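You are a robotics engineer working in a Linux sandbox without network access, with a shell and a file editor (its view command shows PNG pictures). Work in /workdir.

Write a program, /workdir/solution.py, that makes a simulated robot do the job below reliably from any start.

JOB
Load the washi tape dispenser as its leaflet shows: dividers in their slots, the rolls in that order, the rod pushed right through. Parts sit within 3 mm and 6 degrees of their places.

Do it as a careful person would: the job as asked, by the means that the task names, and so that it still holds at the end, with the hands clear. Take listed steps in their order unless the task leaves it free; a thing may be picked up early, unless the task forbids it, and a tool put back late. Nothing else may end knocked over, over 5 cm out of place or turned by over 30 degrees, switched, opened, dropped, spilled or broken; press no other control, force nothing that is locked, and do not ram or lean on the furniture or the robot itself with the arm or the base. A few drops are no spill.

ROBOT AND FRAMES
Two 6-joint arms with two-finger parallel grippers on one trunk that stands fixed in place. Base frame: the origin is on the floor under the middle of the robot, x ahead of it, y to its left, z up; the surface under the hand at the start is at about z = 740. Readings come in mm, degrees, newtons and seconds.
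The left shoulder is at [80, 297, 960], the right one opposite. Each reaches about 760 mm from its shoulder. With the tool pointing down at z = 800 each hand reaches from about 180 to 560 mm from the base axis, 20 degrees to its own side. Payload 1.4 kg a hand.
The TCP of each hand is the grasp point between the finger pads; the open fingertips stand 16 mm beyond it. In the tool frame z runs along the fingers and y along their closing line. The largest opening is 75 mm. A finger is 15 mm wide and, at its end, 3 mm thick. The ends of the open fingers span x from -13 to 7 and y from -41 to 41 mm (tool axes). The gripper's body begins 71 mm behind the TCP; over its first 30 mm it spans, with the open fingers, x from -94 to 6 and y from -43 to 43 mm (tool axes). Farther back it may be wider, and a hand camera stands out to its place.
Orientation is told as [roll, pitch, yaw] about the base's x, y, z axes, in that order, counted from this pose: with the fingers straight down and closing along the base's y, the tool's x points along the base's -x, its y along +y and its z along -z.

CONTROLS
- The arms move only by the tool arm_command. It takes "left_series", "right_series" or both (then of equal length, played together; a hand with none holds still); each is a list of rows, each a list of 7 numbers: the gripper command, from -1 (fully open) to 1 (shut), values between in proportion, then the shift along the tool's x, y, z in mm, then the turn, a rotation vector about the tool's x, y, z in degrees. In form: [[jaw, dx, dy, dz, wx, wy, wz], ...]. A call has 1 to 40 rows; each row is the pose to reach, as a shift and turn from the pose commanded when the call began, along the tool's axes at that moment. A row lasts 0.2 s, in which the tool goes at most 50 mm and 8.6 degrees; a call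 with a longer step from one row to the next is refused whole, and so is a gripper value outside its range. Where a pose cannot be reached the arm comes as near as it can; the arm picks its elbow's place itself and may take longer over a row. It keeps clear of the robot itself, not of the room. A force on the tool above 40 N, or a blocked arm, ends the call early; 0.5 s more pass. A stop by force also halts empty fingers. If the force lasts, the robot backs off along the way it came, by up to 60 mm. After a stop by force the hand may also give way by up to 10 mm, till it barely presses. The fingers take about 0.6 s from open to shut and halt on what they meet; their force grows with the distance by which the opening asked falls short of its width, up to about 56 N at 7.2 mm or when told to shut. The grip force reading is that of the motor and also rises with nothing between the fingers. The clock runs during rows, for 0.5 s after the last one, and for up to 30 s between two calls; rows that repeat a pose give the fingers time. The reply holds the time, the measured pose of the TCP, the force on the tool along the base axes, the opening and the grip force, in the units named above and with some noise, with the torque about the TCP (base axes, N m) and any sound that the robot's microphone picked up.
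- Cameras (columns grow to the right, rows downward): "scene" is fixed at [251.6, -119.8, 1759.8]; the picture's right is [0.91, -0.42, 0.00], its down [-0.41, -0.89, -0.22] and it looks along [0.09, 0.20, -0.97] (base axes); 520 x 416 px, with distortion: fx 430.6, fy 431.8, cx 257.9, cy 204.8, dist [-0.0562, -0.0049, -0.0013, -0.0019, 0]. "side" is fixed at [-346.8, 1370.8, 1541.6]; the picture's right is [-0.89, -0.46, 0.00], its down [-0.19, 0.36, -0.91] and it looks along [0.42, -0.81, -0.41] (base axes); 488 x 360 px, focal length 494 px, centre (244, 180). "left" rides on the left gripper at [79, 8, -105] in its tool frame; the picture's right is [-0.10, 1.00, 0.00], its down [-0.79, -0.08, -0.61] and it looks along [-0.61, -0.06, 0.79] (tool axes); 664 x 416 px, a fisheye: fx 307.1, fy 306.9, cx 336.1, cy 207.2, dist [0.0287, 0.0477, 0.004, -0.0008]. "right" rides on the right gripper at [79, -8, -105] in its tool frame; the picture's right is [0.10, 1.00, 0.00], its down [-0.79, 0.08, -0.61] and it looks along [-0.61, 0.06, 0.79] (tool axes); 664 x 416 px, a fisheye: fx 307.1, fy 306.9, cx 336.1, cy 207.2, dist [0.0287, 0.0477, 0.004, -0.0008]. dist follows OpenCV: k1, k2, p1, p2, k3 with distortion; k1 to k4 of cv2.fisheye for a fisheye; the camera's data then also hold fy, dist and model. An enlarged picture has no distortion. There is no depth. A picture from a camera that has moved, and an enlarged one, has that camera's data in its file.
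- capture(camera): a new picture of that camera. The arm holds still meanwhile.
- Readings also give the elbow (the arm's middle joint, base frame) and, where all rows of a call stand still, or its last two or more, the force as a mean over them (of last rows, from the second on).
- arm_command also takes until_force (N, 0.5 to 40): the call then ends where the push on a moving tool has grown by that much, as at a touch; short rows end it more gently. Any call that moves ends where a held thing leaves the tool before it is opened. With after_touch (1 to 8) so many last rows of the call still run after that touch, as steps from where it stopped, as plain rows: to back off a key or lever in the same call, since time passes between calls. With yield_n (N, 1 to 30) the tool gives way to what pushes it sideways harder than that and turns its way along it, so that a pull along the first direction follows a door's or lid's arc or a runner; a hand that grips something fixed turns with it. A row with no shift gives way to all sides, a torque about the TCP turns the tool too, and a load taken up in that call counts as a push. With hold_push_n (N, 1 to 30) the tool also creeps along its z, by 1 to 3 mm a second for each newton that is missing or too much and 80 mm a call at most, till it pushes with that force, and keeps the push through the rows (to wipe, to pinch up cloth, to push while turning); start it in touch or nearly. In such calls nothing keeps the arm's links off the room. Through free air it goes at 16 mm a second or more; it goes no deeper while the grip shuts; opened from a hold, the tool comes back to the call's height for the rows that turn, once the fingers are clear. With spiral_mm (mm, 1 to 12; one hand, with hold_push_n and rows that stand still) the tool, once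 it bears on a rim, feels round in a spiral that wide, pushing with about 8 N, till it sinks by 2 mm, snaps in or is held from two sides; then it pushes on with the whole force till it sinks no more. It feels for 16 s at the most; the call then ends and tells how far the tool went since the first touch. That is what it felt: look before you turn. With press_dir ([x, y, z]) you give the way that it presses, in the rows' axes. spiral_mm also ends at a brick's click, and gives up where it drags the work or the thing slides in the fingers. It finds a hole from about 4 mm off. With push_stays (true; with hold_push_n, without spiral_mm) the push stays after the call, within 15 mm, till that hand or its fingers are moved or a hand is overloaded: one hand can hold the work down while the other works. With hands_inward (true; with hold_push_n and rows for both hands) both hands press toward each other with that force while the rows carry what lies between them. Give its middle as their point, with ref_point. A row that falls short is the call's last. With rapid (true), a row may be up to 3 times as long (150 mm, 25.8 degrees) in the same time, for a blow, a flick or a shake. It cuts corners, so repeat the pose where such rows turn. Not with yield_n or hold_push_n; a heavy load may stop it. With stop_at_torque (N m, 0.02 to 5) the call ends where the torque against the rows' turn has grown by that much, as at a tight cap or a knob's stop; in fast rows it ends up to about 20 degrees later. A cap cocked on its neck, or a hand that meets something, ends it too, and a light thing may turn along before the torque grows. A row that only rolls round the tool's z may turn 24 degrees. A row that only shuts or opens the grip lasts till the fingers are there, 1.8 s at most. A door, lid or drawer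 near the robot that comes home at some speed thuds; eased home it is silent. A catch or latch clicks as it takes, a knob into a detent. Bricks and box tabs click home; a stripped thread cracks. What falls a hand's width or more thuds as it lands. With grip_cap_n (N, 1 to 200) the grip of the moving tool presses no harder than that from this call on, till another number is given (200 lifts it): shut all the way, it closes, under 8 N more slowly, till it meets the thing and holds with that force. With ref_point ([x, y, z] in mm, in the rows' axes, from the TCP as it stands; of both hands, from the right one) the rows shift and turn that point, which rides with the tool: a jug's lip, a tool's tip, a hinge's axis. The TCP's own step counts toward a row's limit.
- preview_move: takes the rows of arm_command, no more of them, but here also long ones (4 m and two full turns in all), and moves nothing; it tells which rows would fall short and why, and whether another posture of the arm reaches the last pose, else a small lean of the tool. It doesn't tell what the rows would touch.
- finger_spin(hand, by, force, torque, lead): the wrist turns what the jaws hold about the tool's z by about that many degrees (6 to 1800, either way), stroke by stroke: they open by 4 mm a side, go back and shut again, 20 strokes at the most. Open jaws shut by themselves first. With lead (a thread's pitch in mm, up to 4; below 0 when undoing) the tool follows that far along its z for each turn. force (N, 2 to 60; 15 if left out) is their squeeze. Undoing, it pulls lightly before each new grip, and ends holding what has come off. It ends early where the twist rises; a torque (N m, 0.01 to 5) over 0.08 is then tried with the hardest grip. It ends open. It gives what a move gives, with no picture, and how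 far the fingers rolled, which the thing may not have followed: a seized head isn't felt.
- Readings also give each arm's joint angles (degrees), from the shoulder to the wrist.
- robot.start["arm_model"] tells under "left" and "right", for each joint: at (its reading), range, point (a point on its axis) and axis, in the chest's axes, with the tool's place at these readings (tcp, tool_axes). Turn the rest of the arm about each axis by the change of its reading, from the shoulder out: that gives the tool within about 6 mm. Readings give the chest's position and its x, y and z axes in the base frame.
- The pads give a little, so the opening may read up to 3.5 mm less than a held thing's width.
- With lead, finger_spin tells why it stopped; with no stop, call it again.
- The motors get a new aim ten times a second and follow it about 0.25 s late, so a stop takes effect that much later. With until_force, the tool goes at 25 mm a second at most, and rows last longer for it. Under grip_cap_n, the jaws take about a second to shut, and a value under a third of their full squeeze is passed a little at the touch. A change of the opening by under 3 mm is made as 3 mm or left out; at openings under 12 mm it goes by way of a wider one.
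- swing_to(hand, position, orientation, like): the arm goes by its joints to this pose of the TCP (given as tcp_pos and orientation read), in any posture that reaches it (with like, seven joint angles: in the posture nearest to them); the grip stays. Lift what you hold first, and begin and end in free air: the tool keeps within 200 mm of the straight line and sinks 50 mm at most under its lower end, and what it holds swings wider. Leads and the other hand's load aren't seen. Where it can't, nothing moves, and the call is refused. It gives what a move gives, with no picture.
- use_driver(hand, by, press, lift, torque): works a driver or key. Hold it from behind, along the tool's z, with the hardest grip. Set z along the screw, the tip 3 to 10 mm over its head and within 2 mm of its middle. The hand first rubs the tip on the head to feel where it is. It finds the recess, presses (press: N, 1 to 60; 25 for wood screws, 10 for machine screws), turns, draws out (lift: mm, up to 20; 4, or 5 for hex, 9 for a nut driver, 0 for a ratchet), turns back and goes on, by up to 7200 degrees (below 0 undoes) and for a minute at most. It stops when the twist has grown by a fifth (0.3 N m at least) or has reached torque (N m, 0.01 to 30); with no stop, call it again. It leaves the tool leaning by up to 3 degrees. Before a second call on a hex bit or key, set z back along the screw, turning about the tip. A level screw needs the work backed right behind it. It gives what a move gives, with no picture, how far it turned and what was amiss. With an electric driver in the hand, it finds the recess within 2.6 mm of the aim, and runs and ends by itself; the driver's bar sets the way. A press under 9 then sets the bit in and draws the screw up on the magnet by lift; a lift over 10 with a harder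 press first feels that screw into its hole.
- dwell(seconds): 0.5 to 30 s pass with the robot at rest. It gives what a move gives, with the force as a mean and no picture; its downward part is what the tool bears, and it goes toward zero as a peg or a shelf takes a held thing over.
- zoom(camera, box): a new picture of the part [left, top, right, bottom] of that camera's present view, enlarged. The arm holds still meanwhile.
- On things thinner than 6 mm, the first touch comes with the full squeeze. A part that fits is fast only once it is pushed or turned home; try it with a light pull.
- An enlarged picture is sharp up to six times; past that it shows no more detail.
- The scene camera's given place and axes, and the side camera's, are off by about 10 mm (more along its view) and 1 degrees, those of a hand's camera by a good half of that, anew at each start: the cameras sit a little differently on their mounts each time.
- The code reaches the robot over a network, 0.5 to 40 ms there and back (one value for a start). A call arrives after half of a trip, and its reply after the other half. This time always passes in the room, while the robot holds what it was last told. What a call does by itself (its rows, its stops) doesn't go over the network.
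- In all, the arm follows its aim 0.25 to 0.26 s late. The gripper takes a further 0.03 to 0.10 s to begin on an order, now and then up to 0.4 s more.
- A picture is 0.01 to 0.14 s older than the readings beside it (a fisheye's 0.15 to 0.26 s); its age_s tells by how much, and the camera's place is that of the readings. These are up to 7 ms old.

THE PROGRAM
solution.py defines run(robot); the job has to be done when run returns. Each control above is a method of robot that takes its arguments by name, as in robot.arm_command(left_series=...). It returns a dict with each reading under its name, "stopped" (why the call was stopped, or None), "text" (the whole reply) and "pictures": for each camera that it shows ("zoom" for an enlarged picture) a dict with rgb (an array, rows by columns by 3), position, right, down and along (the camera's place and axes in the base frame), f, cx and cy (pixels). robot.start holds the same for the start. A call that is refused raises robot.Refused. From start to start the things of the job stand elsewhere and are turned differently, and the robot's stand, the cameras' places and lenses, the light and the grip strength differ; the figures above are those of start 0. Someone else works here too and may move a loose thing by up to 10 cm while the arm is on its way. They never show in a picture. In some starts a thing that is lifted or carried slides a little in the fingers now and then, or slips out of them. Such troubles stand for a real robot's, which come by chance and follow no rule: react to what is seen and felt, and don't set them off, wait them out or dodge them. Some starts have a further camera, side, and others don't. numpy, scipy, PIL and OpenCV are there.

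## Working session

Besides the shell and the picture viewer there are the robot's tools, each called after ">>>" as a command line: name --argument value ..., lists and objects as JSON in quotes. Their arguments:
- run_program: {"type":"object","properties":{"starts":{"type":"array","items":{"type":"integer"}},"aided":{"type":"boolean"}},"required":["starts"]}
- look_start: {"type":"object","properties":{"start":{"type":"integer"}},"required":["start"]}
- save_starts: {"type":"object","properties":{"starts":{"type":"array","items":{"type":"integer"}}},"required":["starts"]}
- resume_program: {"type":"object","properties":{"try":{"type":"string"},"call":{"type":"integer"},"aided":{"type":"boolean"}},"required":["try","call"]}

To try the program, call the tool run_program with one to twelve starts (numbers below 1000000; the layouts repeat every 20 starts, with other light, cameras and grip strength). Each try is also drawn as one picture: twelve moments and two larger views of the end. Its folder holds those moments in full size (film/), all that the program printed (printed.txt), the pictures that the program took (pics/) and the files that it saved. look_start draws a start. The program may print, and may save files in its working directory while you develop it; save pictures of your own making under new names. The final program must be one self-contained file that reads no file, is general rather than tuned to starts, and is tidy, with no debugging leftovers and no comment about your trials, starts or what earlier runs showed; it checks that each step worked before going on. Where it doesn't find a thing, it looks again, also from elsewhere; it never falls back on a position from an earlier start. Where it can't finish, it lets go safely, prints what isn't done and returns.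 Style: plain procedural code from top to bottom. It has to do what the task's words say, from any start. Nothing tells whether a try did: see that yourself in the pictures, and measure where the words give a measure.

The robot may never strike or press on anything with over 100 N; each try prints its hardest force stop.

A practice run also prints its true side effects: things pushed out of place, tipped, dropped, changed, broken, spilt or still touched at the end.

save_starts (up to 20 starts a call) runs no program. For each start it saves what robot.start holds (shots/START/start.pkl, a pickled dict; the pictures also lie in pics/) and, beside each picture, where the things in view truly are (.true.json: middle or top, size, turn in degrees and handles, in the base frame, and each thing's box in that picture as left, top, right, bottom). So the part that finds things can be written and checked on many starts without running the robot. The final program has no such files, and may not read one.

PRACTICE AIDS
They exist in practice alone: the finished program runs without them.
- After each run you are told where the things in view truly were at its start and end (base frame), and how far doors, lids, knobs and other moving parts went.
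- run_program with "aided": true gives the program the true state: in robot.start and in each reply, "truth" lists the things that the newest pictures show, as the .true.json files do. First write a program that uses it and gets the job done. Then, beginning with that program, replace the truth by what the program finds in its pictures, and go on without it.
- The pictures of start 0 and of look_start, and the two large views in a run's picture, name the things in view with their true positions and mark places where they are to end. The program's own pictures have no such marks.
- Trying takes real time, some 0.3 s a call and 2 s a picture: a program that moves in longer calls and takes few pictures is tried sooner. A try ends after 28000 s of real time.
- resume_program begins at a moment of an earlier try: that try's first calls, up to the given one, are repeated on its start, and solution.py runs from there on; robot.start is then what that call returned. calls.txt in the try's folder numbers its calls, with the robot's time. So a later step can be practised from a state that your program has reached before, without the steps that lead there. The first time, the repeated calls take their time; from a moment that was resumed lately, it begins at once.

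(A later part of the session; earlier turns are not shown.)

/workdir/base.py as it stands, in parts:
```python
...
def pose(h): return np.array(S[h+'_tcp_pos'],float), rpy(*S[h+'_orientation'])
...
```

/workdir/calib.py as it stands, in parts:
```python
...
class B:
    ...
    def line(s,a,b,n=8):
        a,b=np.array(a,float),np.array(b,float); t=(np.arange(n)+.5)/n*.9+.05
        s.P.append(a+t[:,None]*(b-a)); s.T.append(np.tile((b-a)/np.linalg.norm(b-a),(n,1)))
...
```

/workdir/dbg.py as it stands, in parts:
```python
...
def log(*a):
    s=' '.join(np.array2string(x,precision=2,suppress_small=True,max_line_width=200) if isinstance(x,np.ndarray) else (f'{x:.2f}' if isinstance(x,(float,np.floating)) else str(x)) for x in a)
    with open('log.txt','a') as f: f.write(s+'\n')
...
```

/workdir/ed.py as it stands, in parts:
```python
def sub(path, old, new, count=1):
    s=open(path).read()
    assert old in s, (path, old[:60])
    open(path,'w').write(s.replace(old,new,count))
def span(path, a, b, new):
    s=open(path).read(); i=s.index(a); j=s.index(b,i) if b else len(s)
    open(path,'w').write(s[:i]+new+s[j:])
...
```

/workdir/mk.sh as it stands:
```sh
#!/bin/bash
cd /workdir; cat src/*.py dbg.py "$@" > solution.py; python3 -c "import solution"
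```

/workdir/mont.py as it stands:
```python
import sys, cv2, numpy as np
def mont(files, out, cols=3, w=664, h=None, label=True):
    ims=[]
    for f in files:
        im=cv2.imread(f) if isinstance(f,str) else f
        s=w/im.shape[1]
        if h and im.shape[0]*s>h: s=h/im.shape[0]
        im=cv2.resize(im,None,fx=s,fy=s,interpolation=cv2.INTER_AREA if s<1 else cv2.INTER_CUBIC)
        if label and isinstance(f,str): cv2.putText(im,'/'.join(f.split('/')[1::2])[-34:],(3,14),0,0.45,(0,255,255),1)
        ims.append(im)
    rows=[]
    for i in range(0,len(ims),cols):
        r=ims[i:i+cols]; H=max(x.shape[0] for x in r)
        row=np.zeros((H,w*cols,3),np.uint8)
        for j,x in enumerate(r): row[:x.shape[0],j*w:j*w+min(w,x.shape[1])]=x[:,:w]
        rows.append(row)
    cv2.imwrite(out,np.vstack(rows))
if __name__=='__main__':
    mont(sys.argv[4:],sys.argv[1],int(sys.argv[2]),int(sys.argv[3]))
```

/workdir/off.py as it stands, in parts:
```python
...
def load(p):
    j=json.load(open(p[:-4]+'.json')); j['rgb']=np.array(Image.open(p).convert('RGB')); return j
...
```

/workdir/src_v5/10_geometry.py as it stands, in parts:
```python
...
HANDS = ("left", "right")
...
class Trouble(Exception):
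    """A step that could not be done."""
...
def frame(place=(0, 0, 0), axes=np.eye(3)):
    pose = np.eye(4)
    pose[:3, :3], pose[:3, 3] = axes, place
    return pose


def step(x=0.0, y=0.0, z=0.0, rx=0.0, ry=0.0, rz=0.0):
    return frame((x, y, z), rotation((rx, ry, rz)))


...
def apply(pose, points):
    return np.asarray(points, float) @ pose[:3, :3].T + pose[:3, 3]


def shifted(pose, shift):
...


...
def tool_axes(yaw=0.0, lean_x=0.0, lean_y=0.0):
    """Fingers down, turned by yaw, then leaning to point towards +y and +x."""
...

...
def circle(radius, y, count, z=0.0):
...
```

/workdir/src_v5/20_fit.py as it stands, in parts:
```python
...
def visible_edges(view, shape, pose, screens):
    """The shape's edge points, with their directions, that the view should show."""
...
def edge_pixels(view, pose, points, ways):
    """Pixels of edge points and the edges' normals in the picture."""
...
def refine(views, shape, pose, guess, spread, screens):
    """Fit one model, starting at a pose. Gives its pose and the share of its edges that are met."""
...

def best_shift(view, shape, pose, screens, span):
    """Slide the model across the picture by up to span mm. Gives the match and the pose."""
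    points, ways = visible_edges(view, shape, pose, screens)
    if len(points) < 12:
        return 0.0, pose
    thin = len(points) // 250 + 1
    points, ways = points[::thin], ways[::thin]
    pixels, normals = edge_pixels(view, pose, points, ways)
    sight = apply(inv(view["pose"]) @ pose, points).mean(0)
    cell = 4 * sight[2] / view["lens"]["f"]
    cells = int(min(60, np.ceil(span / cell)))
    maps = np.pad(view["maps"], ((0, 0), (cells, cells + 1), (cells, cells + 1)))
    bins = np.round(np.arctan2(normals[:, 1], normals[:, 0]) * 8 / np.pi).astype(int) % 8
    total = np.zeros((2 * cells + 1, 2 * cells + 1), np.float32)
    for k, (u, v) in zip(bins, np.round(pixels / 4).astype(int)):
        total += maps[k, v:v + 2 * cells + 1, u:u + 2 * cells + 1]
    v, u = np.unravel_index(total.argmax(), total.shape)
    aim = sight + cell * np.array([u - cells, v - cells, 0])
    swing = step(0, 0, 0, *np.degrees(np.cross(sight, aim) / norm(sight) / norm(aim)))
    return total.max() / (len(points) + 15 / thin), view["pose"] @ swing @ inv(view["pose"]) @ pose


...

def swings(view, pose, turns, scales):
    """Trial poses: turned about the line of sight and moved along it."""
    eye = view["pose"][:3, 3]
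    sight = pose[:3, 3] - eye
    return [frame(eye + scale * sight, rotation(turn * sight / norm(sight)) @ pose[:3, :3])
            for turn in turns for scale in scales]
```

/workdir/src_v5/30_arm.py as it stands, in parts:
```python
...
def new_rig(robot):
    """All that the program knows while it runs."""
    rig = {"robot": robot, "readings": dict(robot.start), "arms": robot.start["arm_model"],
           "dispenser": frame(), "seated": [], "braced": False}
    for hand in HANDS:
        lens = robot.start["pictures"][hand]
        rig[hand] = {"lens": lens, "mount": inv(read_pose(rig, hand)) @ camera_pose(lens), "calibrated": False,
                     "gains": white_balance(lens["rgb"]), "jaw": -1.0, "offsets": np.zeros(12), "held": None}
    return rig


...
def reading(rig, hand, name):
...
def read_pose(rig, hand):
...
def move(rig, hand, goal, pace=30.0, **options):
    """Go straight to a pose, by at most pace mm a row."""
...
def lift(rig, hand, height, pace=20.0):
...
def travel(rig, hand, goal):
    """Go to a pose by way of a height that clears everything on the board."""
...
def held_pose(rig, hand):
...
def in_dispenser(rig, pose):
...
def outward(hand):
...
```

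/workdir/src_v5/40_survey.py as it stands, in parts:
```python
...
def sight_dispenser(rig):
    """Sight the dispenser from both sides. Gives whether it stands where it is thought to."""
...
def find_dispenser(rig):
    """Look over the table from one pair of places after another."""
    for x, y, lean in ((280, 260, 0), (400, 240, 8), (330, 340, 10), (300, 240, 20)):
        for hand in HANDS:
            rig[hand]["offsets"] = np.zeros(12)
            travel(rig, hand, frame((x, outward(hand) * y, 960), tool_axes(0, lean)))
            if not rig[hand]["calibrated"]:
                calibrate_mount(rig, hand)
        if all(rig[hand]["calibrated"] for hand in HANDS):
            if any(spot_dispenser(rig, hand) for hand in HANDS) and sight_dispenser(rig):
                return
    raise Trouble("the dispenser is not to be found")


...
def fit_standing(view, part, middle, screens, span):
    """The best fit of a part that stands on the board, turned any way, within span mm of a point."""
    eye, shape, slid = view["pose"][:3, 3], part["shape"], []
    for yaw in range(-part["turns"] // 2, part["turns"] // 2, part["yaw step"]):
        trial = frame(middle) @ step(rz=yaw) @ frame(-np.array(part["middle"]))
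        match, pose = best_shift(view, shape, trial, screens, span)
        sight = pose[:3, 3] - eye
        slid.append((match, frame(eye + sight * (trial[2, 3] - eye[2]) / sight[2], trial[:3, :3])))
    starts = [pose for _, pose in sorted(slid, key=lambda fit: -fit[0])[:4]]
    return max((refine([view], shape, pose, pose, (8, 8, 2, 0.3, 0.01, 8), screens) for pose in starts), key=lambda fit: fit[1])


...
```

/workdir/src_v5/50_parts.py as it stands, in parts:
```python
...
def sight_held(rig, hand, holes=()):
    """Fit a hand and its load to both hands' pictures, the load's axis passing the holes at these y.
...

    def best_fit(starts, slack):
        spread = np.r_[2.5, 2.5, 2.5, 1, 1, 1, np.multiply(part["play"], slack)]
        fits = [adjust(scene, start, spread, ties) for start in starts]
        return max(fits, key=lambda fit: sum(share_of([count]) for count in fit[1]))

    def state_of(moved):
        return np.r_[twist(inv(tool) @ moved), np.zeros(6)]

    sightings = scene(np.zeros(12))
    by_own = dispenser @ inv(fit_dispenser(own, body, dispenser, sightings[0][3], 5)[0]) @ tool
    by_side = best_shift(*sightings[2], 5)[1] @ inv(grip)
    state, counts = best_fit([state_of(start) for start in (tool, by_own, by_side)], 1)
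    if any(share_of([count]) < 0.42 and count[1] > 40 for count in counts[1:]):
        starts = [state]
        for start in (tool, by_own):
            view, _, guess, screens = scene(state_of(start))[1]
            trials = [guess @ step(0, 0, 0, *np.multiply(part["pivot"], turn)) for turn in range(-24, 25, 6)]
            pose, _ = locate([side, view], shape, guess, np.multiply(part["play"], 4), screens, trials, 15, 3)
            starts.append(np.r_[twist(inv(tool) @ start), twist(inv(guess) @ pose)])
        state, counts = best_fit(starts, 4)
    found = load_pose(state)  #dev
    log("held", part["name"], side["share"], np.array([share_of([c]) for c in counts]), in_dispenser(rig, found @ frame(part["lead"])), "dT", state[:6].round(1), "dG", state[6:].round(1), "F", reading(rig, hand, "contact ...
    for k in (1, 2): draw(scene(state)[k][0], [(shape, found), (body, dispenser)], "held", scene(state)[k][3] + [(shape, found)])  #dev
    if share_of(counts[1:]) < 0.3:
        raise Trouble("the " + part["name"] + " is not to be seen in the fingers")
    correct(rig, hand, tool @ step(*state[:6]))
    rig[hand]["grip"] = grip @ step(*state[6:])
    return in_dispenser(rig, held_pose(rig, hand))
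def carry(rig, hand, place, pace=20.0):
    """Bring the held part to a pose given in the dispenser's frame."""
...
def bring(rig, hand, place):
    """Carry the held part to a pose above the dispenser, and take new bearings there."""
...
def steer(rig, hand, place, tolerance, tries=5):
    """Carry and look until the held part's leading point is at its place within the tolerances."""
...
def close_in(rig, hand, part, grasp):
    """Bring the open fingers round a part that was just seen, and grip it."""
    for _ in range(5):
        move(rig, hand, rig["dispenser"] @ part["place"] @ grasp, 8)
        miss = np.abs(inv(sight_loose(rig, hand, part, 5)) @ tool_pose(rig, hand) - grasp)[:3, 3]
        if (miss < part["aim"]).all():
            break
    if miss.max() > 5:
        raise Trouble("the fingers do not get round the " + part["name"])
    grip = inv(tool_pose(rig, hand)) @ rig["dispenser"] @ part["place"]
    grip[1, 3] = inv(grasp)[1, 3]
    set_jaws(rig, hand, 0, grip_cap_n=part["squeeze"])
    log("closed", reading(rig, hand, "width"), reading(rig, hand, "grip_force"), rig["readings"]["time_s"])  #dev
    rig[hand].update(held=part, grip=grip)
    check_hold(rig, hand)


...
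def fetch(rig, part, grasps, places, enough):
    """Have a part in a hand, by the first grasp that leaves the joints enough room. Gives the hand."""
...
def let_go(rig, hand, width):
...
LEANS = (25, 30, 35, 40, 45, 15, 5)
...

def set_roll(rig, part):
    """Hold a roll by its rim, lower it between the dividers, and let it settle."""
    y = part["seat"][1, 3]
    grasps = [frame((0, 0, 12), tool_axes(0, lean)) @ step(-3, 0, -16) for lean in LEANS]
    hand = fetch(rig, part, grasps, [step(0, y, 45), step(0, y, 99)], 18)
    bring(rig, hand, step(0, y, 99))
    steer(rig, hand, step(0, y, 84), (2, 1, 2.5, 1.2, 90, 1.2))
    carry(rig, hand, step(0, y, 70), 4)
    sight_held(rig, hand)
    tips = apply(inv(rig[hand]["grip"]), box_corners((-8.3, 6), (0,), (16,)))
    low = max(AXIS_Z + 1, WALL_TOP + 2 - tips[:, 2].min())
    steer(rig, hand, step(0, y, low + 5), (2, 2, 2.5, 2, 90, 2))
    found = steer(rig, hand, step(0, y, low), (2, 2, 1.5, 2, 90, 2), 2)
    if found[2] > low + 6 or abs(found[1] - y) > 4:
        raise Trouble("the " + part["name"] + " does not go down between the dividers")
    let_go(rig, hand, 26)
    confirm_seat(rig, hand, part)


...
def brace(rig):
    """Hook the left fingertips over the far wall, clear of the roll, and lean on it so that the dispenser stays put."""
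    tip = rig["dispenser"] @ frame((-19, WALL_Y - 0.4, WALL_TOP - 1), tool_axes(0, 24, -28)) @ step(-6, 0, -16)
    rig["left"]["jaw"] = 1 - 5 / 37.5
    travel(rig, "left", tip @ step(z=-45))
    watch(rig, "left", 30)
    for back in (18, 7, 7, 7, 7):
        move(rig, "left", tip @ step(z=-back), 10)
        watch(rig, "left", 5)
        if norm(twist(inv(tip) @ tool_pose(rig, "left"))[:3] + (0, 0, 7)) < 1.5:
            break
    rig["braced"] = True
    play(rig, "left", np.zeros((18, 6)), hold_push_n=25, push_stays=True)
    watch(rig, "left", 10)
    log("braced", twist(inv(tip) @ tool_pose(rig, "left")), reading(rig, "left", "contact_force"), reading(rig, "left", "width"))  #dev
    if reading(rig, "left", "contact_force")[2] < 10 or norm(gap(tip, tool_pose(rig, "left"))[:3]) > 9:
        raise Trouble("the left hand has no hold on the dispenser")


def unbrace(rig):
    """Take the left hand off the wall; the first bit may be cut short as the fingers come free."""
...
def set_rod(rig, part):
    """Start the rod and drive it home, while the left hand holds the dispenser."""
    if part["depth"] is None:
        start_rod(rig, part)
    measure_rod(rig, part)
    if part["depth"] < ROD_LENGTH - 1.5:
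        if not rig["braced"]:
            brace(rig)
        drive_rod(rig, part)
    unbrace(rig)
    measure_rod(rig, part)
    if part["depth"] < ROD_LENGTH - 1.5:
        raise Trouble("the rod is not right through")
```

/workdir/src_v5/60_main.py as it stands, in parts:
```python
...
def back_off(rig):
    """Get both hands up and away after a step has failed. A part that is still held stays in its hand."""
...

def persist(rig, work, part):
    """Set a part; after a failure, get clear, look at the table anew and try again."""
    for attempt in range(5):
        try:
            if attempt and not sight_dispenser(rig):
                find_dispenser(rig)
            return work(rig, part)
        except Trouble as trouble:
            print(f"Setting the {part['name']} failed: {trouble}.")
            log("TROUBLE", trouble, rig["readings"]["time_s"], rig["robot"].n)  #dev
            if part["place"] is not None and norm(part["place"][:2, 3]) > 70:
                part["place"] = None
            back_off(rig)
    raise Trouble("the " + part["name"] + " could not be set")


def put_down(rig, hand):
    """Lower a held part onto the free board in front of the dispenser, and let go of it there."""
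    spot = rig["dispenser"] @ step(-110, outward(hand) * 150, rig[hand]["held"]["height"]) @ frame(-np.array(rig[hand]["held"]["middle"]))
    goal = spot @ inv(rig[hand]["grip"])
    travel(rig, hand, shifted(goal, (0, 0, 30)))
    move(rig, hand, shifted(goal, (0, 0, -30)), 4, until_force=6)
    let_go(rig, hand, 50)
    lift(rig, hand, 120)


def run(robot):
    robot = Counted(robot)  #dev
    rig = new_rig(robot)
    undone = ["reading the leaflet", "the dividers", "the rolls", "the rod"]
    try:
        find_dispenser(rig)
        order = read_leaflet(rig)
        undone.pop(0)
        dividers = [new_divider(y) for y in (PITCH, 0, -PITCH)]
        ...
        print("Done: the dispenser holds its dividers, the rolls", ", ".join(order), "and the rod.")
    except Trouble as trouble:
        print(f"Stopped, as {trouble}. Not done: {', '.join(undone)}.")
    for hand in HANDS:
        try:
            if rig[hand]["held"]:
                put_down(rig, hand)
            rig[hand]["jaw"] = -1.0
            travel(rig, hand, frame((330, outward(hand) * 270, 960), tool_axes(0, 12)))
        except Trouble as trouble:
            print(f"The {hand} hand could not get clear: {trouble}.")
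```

>>> run_program --starts '[56]'

```text
start 56: the program ran to its end; ended at 77 s after 60 calls; force stops 0; side effects: none; picture: runs/026_start56/film.png
truly, at the start (base frame, mm): wooden divider middle [384.0, -104.0, 772.0], turned -90.0 degrees; wooden divider middle [384.0, -144.0, 772.0], turned -90.0 degrees; wooden divider middle [384.0, -184.0, 772.0], turned -90.0 degrees; pink washi roll middle [354.0, 292.0, 771.0], turned 0.0 degrees; yellow washi roll middle [354.0, 396.0, 771.0], turned 0.0 degrees; green washi roll middle [354.0, 240.0, 771.0], turned 0.0 degrees; blue washi roll middle [354.0, 344.0, 771.0], turned 0.0 degrees; knobbed rod middle [249.0, -141.0, 766.0], turned 1.0 degrees; tape dispenser middle [350.0, 116.0, 776.0], turned -90.0 degrees; tape project board middle [334.0, 96.0, 753.0], turned -90.0 degrees; dispenser leaflet middle [644.0, 177.0, 873.0], turned -76.0 degrees; painting cloth middle [561.0, 607.0, 760.0], its own corners [[543.0, 604.0, 741.0], [502.0, 526.0, 747.0], [606.0, 577.0, 741.0], [656.0, 713.0, 758.0]], 29% lying open
truly, at the end (base frame, mm): wooden divider middle [384.0, -104.0, 772.0], turned -90.0 degrees; wooden divider middle [384.0, -144.0, 772.0], turned -90.0 degrees; wooden divider middle [384.0, -184.0, 772.0], turned -90.0 degrees; pink washi roll middle [354.0, 292.0, 771.0], turned 0.0 degrees; yellow washi roll middle [354.0, 396.0, 771.0], turned 0.0 degrees; green washi roll middle [354.0, 240.0, 771.0], turned 0.0 degrees; blue washi roll middle [354.0, 344.0, 771.0], turned 0.0 degrees; knobbed rod middle [249.0, -141.0, 766.0], turned 1.0 degrees; tape dispenser middle [350.0, 116.0, 776.0], turned -90.0 degrees; tape project board middle [334.0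, 96.0, 753.0], turned -90.0 degrees; dispenser leaflet middle [644.0, 177.0, 873.0], turned -76.0 degrees
[3.5 2.1 0.7]
look out None [ 328.4 -181.1  960.6] [ 137.  -270.9 1217. ] [20.8 13.6 93.7 72.6 90.  21. ] [2.1 1.6 0.1]
look out None [ 327.1 -195.4  959.3] [ 131.9 -276.1 1217.9] [18.6 12.2 95.7 71.9 90.1 18.8] [2.5 0.8 0.4]
look out None [ 328.4 -210.1  959.2] [ 130.  -279.7 1219.2] [16.1 11.5 96.6 71.7 90.1 16.3] [-2.2  0.  -1.1]
look out None [ 329.  -225.1  960.1] [ 126.8 -284.  1218.9] [13.5 10.7 97.3 71.7 90.1 13.6] [0.6 0.7 0.4]
look out None [ 329.7 -241.3  961.4] [ 125.  -287.9 1219.8] [10.6 10.  97.8 71.8 90.2 10.9] [2.6 1.2 0.2]
look out None [ 328.5 -256.6  960.7] [ 123.  -291.1 1220. ] [ 8.   9.4 98.7 71.7 90.2  8.2] [0.5 0.7 0.6]
look out None [ 328.6 -271.4  960.7] [ 122.1 -293.8 1221.1] [ 5.3  9.1 99.1 71.7 90.2  5.5] [2.  0.6 1.2]
look out None [ 328.5 -287.   960. ] [ 120.  -297.  1220.9] [ 2.5  8.8 99.6 71.3 90.2  2.7] [ 3.4  0.6 -0.1]
look out None [ 329.  -302.   960.6] [ 119.9 -300.1 1221.1] [-0.2  8.7 99.6 71.4 90.3 -0.1] [-2.6  1.  -0.6]
look out None [ 329.3 -316.6  960.6] [ 120.9 -303.  1220.9] [-2.9  8.9 99.4 71.4 90.3 -2.7] [1.7 0.9 0.8]
look out None [ 329.4 -331.5  960.1] [ 121.9 -305.9 1221. ] [-5.6  9.1 99.2 71.3 90.3 -5.4] [-2.1  1.3 -0.5]
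fwd out None [ 400.6 -220.5  936.6] [ 197.9 -271.  1193.9] [11.7 27.4 80.4 72.3 90.1 11.7] [3.3 0.7 1.2]
fwd out None [ 400.4 -242.4  936.7] [ 195.9 -278.8 1196.1] [ 8.6 26.5 81.6 72.  90.1  8.6] [2.9 1.  1.6]
fwd out None [ 402.  -262.3  936.4] [ 196.  -287.1 1197. ] [ 5.6 26.3 82.  71.8 90.1  5.7] [ 2.1  0.5 -0.8]
fwd out None [ 401.8 -281.3  937.5] [ 195.  -293.2 1197.7] [ 2.8 25.8 82.5 71.8 90.2  2.9] [3.2 0.8 0.9]
fwd out None [ 401.1 -302.4  937.8] [ 194.1 -301.2 1197.9] [-0.3 25.6 82.7 71.7 90.2 -0.2] [-1.8 -0.4 -1.1]
fwd out None [ 400.9 -321.8  937.9] [ 193.  -307.2 1198. ] [-3.2 25.5 82.8 71.6 90.2 -3.1] [2.8 0.8 1. ]
fwd out None [ 401.5 -342.   936.6] [ 195.  -314.  1196.8] [-6.1 26.1 82.2 71.7 90.3 -6. ] [-2.6  0.7 -0.3]
fwd out None [ 401.1 -362.4  936.1] [ 196.9 -322.  1195.9] [-9.1 26.7 81.5 71.8 90.3 -9.1] [-4.   1.2 -0.9]
fwd out None [ 401.8 -383.9  936.1] [ 200.  -330.  1194.1] [-12.1  27.7  80.   72.2  90.3 -12.1] [-3.2  1.  -0.6]
fwd out None [ 401.4 -402.1  936. ] [ 202.  -338.  1191.1] [-14.8  28.8  78.4  72.9  90.  -14.6] [ 3.1 -1.1  0.7]
fwd out None [ 400.2 -422.8  936. ] [ 205.1 -346.1 1189. ] [-17.7  30.   76.6  73.5  90.1 -17.6] [-2.9  2.5 -1.4]
fwd out None [ 400.5 -426.2  939.1] [ 208.9 -353.  1185. ] [-19.5  31.5  73.6  76.1  87.1 -18.3] [-1.4 14.3  6.1]
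```

```bash
cd /workdir && head -26 runs/026_start56/printed.txt | cut -c1-200; python3 mont.py /tmp/m.png 2 800 $(ls runs/026_start56/pics/*left.png | tail -1) runs/026_start56/film/03* runs/026_start56/film/07* runs/026_start56/film/10*
```

```text
post up None [ 324.4 -117.1  945. ] [  63.8 -298.  1223.7] [ 27.5  -3.5 118.2  40.9  66.5 -40.2] [-0.2  0.5 -1.5]
post up None [ 324.1 -116.3  953. ] [  62.2 -298.9 1223. ] [ 27.6  -3.8 116.7  42.8  66.5 -40.2] [-0.5 -1.  -1. ]
post up None [ 324.3 -116.6  960.9] [  60.9 -298.9 1223. ] [ 27.6  -4.  115.1  44.6  66.5 -40.2] [ 0.2  1.1 -1.7]
post up None [ 325.  -116.   970.3] [  60.9 -298.9 1223. ] [ 27.6  -4.1 113.1  46.6  66.5 -40.2] [-3.2 -0.8 -1.8]
post up None [ 325.  -115.3  977.7] [  61.  -300.2 1222.8] [ 27.7  -4.2 111.4  48.3  66.5 -40.1] [-0.3 -0.3 -1.1]
post up None [ 324.4 -115.8  983.8] [  59.9 -300.  1223. ] [ 27.7  -4.3 110.1  49.9  66.5 -40.1] [ 0.   0.8 -1.9]
post up None [ 324.7 -116.   994. ] [  59.9 -300.  1223. ] [ 27.7  -4.3 107.8  52.1  66.5 -40.2] [-0.5 -1.5 -1.8]
post up None [ 325.8 -115.4 1002.1] [  61.1 -299.9 1223. ] [ 27.6  -4.2 105.8  53.8  66.5 -40.2] [-1.5 -0.4 -1.5]
post up None [ 324.8 -116.  1009.2] [  61.1 -299.9 1223. ] [ 27.6  -4.2 104.2  55.6  66.5 -40.2] [ 0.2  0.5 -1.1]
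post up None [ 324.5 -116.2 1016.8] [  61.  -298.9 1223. ] [ 27.6  -4.1 102.3  57.5  66.5 -40.2] [-1.  -0.5 -3.6]
post up None [ 324.4 -115.  1022.8] [  63. -298. 1223.] [ 27.8  -3.7 100.5  59.   66.5 -40.2] [-1.2 -0.2 -6. ]
post up stopped in row 2 (right hand): the arm was blocked; the commanded pose is now the measured [ 323.9 -114.9 1023.4] [  63.8 -298.1 1223.9] [ 27.9  -3.4 100.   59.6  66.5 -40.2] [2.3 2.1 1.1]
post out None [ 322.9 -126.2  938.5] [  58.8 -301.  1222.9] [ 25.9  -4.6 120.8  39.6  65.9 -41.4] [ 2.2  0.7 -0.3]
post out None [ 322.1 -136.8  938.4] [  55. -302. 1223.] [ 24.   -5.6 121.5  40.6  65.2 -43.4] [1.4 0.7 0.2]
post out None [ 323.  -145.9  937.4] [  53.1 -303.1 1222.8] [ 22.2  -5.9 122.1  41.3  64.4 -45.3] [-0.7 -0.3 -2.6]
post out None [ 322.8 -155.7  938.2] [  50.2 -304.  1221.9] [ 20.2  -6.6 122.3  42.6  63.7 -47.3] [ 0.6  0.9 -0.2]
post out None [ 323.5 -164.2  938.2] [  48.9 -304.1 1222. ] [ 18.3  -6.9 122.5  43.6  63.  -49.3] [1.6 0.6 0.8]
post out None [ 323.9 -174.5  937.7] [  47.  -303.9 1221.9] [ 16.2  -7.2 122.8  44.6  62.3 -51.5] [1.8 0.9 0. ]
post out None [ 323.7 -186.6  937. ] [  45.9 -303.  1222.2] [ 13.6  -7.5 123.   46.   61.5 -54.3] [-1.9  0.1 -1.1]
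post out None [ 323.  -196.   936.9] [  44.  -303.  1222.1] [ 11.6  -7.8 123.2  47.2  60.9 -56.5] [ 0.9 -0.5  0.5]
post out None [ 322.8 -205.9  938.4] [  43.1 -303.  1220.9] [  9.4  -8.1 123.1  48.8  60.2 -58.9] [-1.7  1.4 -0.6]
post out None [ 323.4 -216.7  938.9] [  43.9 -302.1 1221.1] [  6.9  -8.  122.8  50.4  59.5 -61.7] [-2.   1.3 -1.3]
post out None [ 323.6 -226.3  936.7] [  45.  -300.9 1222. ] [  4.8  -7.7 122.9  51.2  59.1 -64.1] [ 0.8  1.2 -0.1]
post out None [ 323.6 -234.6  936.8] [  45.  -300.9 1222. ] [  2.9  -7.5 122.6  52.5  58.6 -66.3] [-2.3  0.8 -0.4]
look out None [ 328.1 -165.   961.1] [ 140.  -266.1 1215. ] [23.4 14.6 92.3 72.8 90.  23.6] [3.5 2.1 0.7]
look out None [ 328.4 -181.1  960.6] [ 137.  -270.9 1217. ] [20.8 13.6 93.7 72.6 90.  21. ] [2.1 1.6 0.1]
```

View /tmp/m.png

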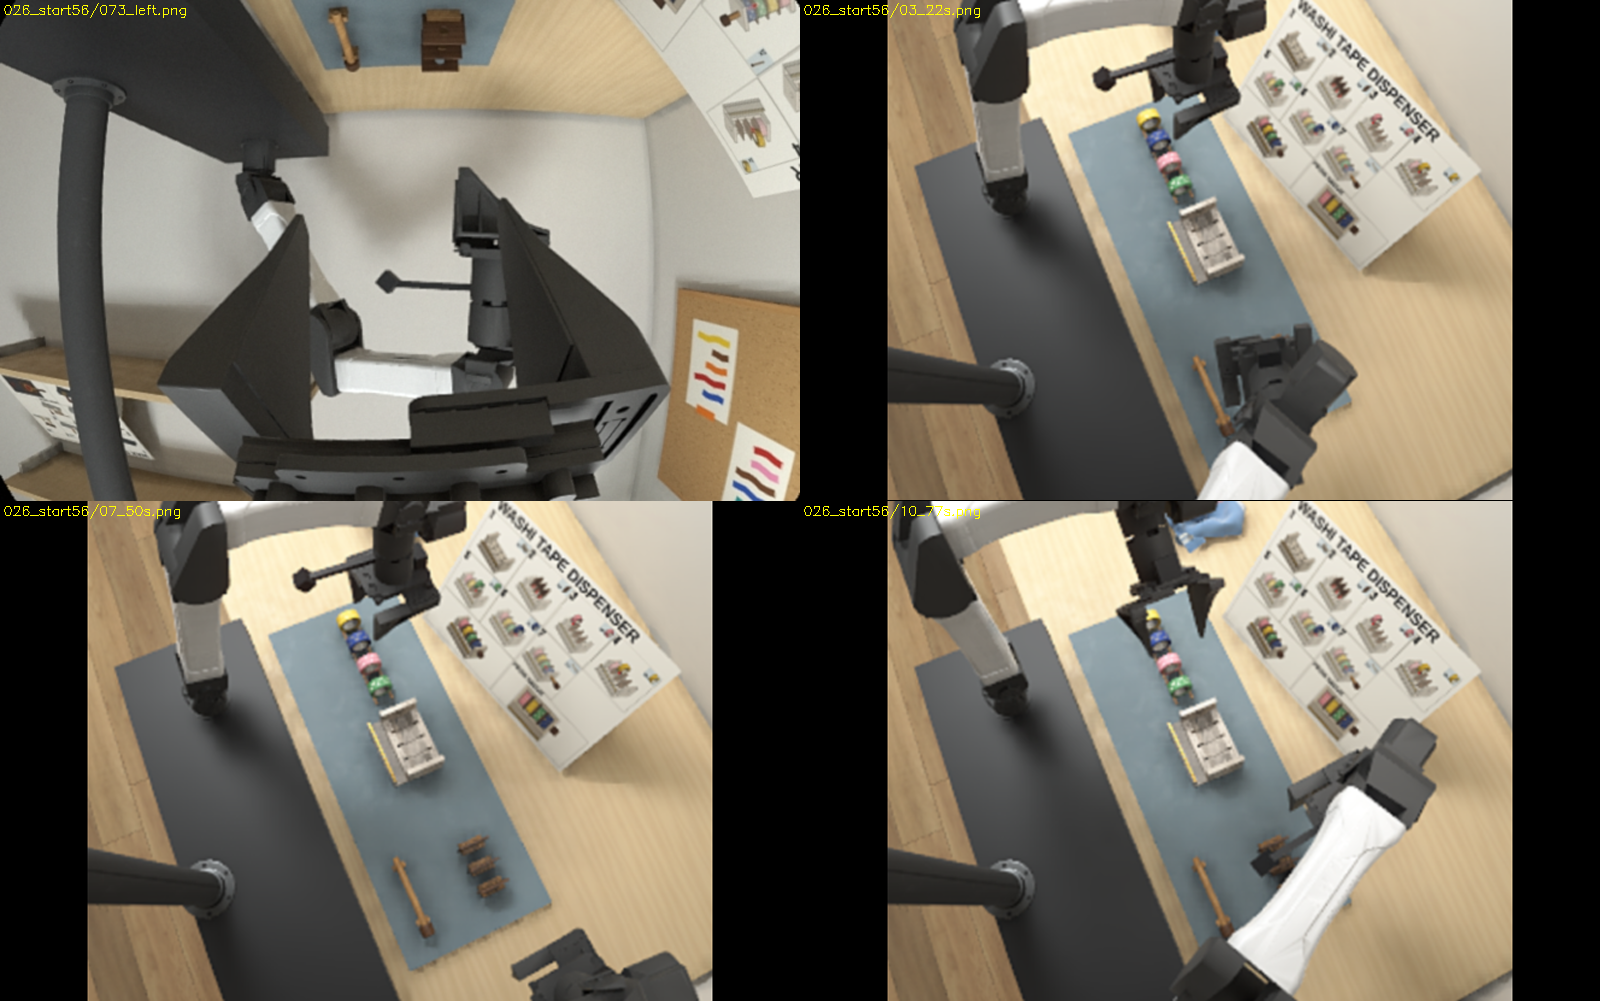

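```bash
cd /workdir && cat ed.py && python3 - <<'E'
from ed import *
# two peaks
span(f,'def best_shift(view','def swings(', '''def best_shifts(view, shape, pose, screens, span):
    """Slide the model across the picture by up to span mm. Gives the two best places, each as (match, pose)."""
    points, ways = visible_edges(view, shape, pose, screens)
    if len(points) < 12:
        return [(0.0, pose)] * 2
    thin = len(points) // 250 + 1
    points, ways = points[::thin], ways[::thin]
    pixels, normals = edge_pixels(view, pose, points, ways)
    sight = apply(inv(view["pose"]) @ pose, points).mean(0)
    cell = 4 * sight[2] / view["lens"]["f"]
    cells = int(min(60, np.ceil(span / cell)))
    maps = np.pad(view["maps"], ((0, 0), (cells, cells + 1), (cells, cells + 1)))
    bins = np.round(np.arctan2(normals[:, 1], normals[:, 0]) * 8 / np.pi).astype(int) % 8
    total, places = np.zeros((2 * cells + 1, 2 * cells + 1), np.float32), []
    for k, (u, v) in zip(bins, np.round(pixels / 4).astype(int)):
        total += maps[k, v:v + 2 * cells + 1, u:u + 2 * cells + 1]
    for _ in range(2):
        _, match, _, (u, v) = cv2.minMaxLoc(total)
        aim = sight + cell * np.array([u - cells, v - cells, 0])
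        swing = step(0, 0, 0, *np.degrees(np.cross(sight, aim) / norm(sight) / norm(aim)))
        places.append((match / (len(points) + 15 / thin), view["pose"] @ swing @ inv(view["pose"]) @ pose))
        cv2.circle(total, (u, v), int(0.35 * cells), 0, -1)
    return places


def best_poses(matches, count):
    return [pose for _, pose in sorted(matches, key=lambda match: -match[0])[:count]]


def locate(views, shape, guess, spread, screens, trials, span, keep=4):
    """Slide each trial pose over the first view, refine the best ones, and give the winner."""
    firsts, seconds = zip(*(best_shifts(views[0], shape, trial, screens, span) for trial in trials))
    starts = [guess] + best_poses(firsts, keep) + best_poses(seconds, keep - 2)
    return max((refine(views, shape, pose, guess, spread, screens) for pose in starts), key=lambda fit: fit[1])


''')
sub(s,'''        match, pose = best_shift(view, shape, trial, screens, span)
        sight = pose[:3, 3] - eye
        slid.append((match, frame(eye + sight * (trial[2, 3] - eye[2]) / sight[2], trial[:3, :3])))
    starts = [pose for _, pose in sorted(slid, key=lambda fit: -fit[0])[:4]]
    return max((refine([view], shape, pose, pose, (8, 8, 2, 0.3, 0.01, 8), screens) for pose in starts), key=lambda fit: fit[1])
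''','''        for match, pose in best_shifts(view, shape, trial, screens, span):
            sight = pose[:3, 3] - eye
            slid.append((match, frame(eye + sight * (trial[2, 3] - eye[2]) / sight[2], trial[:3, :3])))
    fits = [refine([view], shape, pose, pose, (8, 8, 2, 0.3, 0.01, 8), screens) for pose in best_poses(slid, 6)]
    return max(fits, key=lambda fit: fit[1])
''')
sub(p,'by_side = best_shift(*sightings[2], 5)[1] @ inv(grip)','by_side = best_poses(best_shifts(*sightings[2], 5), 1)[0] @ inv(grip)')
# lookouts
sub(s,'''    """Look over the table from one pair of places after another."""
    for x, y, lean in ((280, 260, 0), (400, 240, 8), (330, 340, 10), (300, 240, 20)):''','''    """Look over the table from one pair of places after another, all with the elbows forward, clear of the wall."""
    for x, y, lean in ((330, 230, 0), (420, 230, 10), (340, 320, 0), (320, 140, 0)):''')
sub(s,'frame((x, outward(hand) * y, 960), tool_axes(0, lean))','frame((x, outward(hand) * y, 940), tool_axes(0, lean))')
# in-plane slack only
sub(p,'''    def best_fit(starts, slack):
        spread = np.r_[2.5, 2.5, 2.5, 1, 1, 1, np.multiply(part["play"], slack)]
''','''    def best_fit(starts, play):
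        spread = np.r_[2.5, 2.5, 2.5, 1, 1, 1, play]
''')
sub(p,'for start in (tool, by_own, by_side)], 1)','for start in (tool, by_own, by_side)], part["play"])')
sub(p,'''        starts = [state]
        for start in (tool, by_own):''','''        starts, slid = [state], [4 * play if play >= 3 else play for play in part["play"]]
        for start in (tool, by_own):''')
sub(p,'np.multiply(part["play"], 4), screens, trials, 15, 3)','slid, screens, trials, 20, 3)')
sub(p,'best_fit(starts, 4)','best_fit(starts, slid)')
# roll descent
span(p,'def set_roll(','    tips = apply(','''def ease_down(rig, hand, y, height):
    """Sink the held part in short steps, each only while it is in line. Gives whether it came down unhindered."""
    for _ in range(24):
        _, aside, above = in_dispenser(rig, held_pose(rig, hand))[:3] - (0, y, height)
        log("  ease", aside, above, reading(rig, hand, "contact_force"))  #dev
        if above < 1 or reading(rig, hand, "contact_force")[2] > 7.5:
            break
        carry(rig, hand, step(0, y, height + above - (2.5 if abs(aside) < 0.9 else 0)))
    return sight_held(rig, hand)[2] < height + 3


def set_roll(rig, part):
    """Hold a roll by its rim, lower it between the dividers, and let it settle."""
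    y = part["seat"][1, 3]
    grasps = [frame((0, 0, 12), tool_axes(0, lean)) @ step(-3, 0, -16) for lean in LEANS]
    hand = fetch(rig, part, grasps, [step(0, y, 45), step(0, y, 99)], 18)
    bring(rig, hand, step(0, y, 99))
    for _ in range(4):
        steer(rig, hand, step(0, y, 85), (2, 1.2, 2.5, 1.2, 90, 1.2))
        if ease_down(rig, hand, y, 73):
            break
        log("TROUBLE roll blocked")  #dev
    else:
        raise Trouble("the " + part["name"] + " does not get between the dividers")
''')
sub(p,'''    steer(rig, hand, step(0, y, low + 5), (2, 2, 2.5, 2, 90, 2))
''','''    steer(rig, hand, step(0, y, low + 5), (2, 2, 2.5, 2, 90, 2), 3)
''')
# brace
sub(p,'hold_push_n=25','hold_push_n=22')
sub(p,'''        if not rig["braced"]:
            brace(rig)
''','''        if not rig["braced"] or reading(rig, "left", "contact_force")[2] < 10:
            unbrace(rig)
            brace(rig)
''')
# put back
sub(p,'rig[hand].update(held=part, grip=grip)','rig[hand].update(held=part, grip=grip, source=part["place"])')
span(m,'def persist(','def run(','''def put_back(rig, hand):
    """Lower a held part to where it was taken from, till it touches, and let go of it there."""
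    part, goal = rig[hand]["held"], rig["dispenser"] @ rig[hand]["source"] @ inv(rig[hand]["grip"])
    travel(rig, hand, shifted(goal, (0, 0, 60)))
    move(rig, hand, shifted(goal, (0, 0, 20)), 8)
    move(rig, hand, shifted(goal, (0, 0, -20)), 2, until_force=6)
    let_go(rig, hand, part["opening"])
    lift(rig, hand, 100, 10)
    part["place"] = None


def persist(rig, work, part):
    """Set a part; after a failure, get clear, look at the table anew and try again, now and then with a new grip."""
    for attempt in range(6):
        try:
            if attempt and not sight_dispenser(rig):
                find_dispenser(rig)
            for hand in HANDS:
                if rig[hand]["held"] and attempt % 2 == 0:
                    put_back(rig, hand)
            return work(rig, part)
        except Trouble as trouble:
            print(f"Setting the {part['name']} failed: {trouble}.")
            log("TROUBLE", trouble, rig["readings"]["time_s"], rig["robot"].n)  #dev
            if part["place"] is not None and norm(part["place"][:2, 3]) > 70:
                part["place"] = None
            back_off(rig)
    raise Trouble("the " + part["name"] + " could not be set")


''')
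sub(m,'put_down(rig, hand)','put_back(rig, hand)')
sub(m,'frame((330, outward(hand) * 270, 960), tool_axes(0, 12))','rig[hand]["home"]')
sub(a,'''"offsets": np.zeros(12), "held": None}''','''"offsets": np.zeros(12), "held": None,
                     "home": read_pose(rig, hand)}''')
E
grep -n "best_shift(" src/*.py; ./mk.sh; python3 - <<'E'
import pickle
for s in range(20):
    d=pickle.load(open(f'/workdir/shots/{s}/start.pkl','rb')); print(s,d['left_tcp_pos'],d['right_tcp_pos'],d['right_elbow'])
E
```

```text
def sub(path, old, new, count=1):
    s=open(path).read()
    assert old in s, (path, old[:60])
    open(path,'w').write(s.replace(old,new,count))
def span(path, a, b, new):
    s=open(path).read(); i=s.index(a); j=s.index(b,i) if b else len(s)
    open(path,'w').write(s[:i]+new+s[j:])
g='src/10_geometry.py'; f='src/20_fit.py'; a='src/30_arm.py'; s='src/40_survey.py'; p='src/50_parts.py'; m='src/60_main.py'
0 [334.5, 257.2, 1008.5] [265.8, -64.8, 974.6] [126.1, -238.0, 1215.0]
1 [308.4, 126.7, 974.8] [299.9, -144.5, 1016.6] [127.1, -264.0, 1218.1]
2 [324.5, 224.4, 974.9] [279.0, -431.9, 972.8] [98.0, -319.0, 1223.0]
3 [270.5, 41.7, 974.6] [306.5, -248.5, 1027.7] [106.0, -292.2, 1223.1]
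4 [308.7, 129.8, 975.0] [248.8, -111.4, 1023.1] [99.0, -268.0, 1222.2]
5 [345.0, 192.8, 974.5] [269.6, -42.7, 975.0] [135.9, -222.8, 1209.0]
6 [295.3, 156.1, 974.9] [311.2, -120.6, 975.0] [139.1, -252.0, 1214.0]
7 [257.8, 89.4, 1023.9] [283.4, -175.7, 1026.2] [103.0, -280.0, 1223.1]
8 [287.8, 417.2, 971.3] [286.7, -170.9, 1028.3] [107.0, -278.0, 1221.8]
9 [334.9, 209.7, 974.7] [282.2, -435.7, 974.0] [100.9, -321.0, 1223.0]
10 [320.7, 92.2, 974.8] [307.5, -129.2, 974.7] [134.0, -257.0, 1215.9]
11 [342.0, 199.0, 974.4] [316.9, -104.9, 974.9] [150.0, -242.0, 1209.0]
12 [273.8, 447.3, 994.9] [298.4, -149.6, 974.8] [118.9, -268.0, 1220.2]
13 [256.3, 466.9, 973.8] [266.7, -458.6, 972.7] [96.9, -323.1, 1222.9]
14 [334.5, 210.8, 974.9] [281.1, -432.9, 975.0] [97.9, -319.1, 1223.0]
15 [318.7, 234.0, 974.8] [269.6, -46.3, 1003.3] [136.9, -223.2, 1209.0]
16 [301.2, 254.8, 974.4] [271.4, -29.8, 975.1] [141.9, -212.9, 1204.8]
17 [296.3, 153.6, 1010.2] [313.0, -114.5, 975.6] [144.0, -247.9, 1211.9]
18 [235.9, 486.9, 970.7] [279.5, -431.7, 972.3] [98.1, -319.0, 1222.9]
19 [272.8, 445.1, 1025.7] [248.9, -480.0, 974.8] [93.1, -325.0, 1223.0]
```

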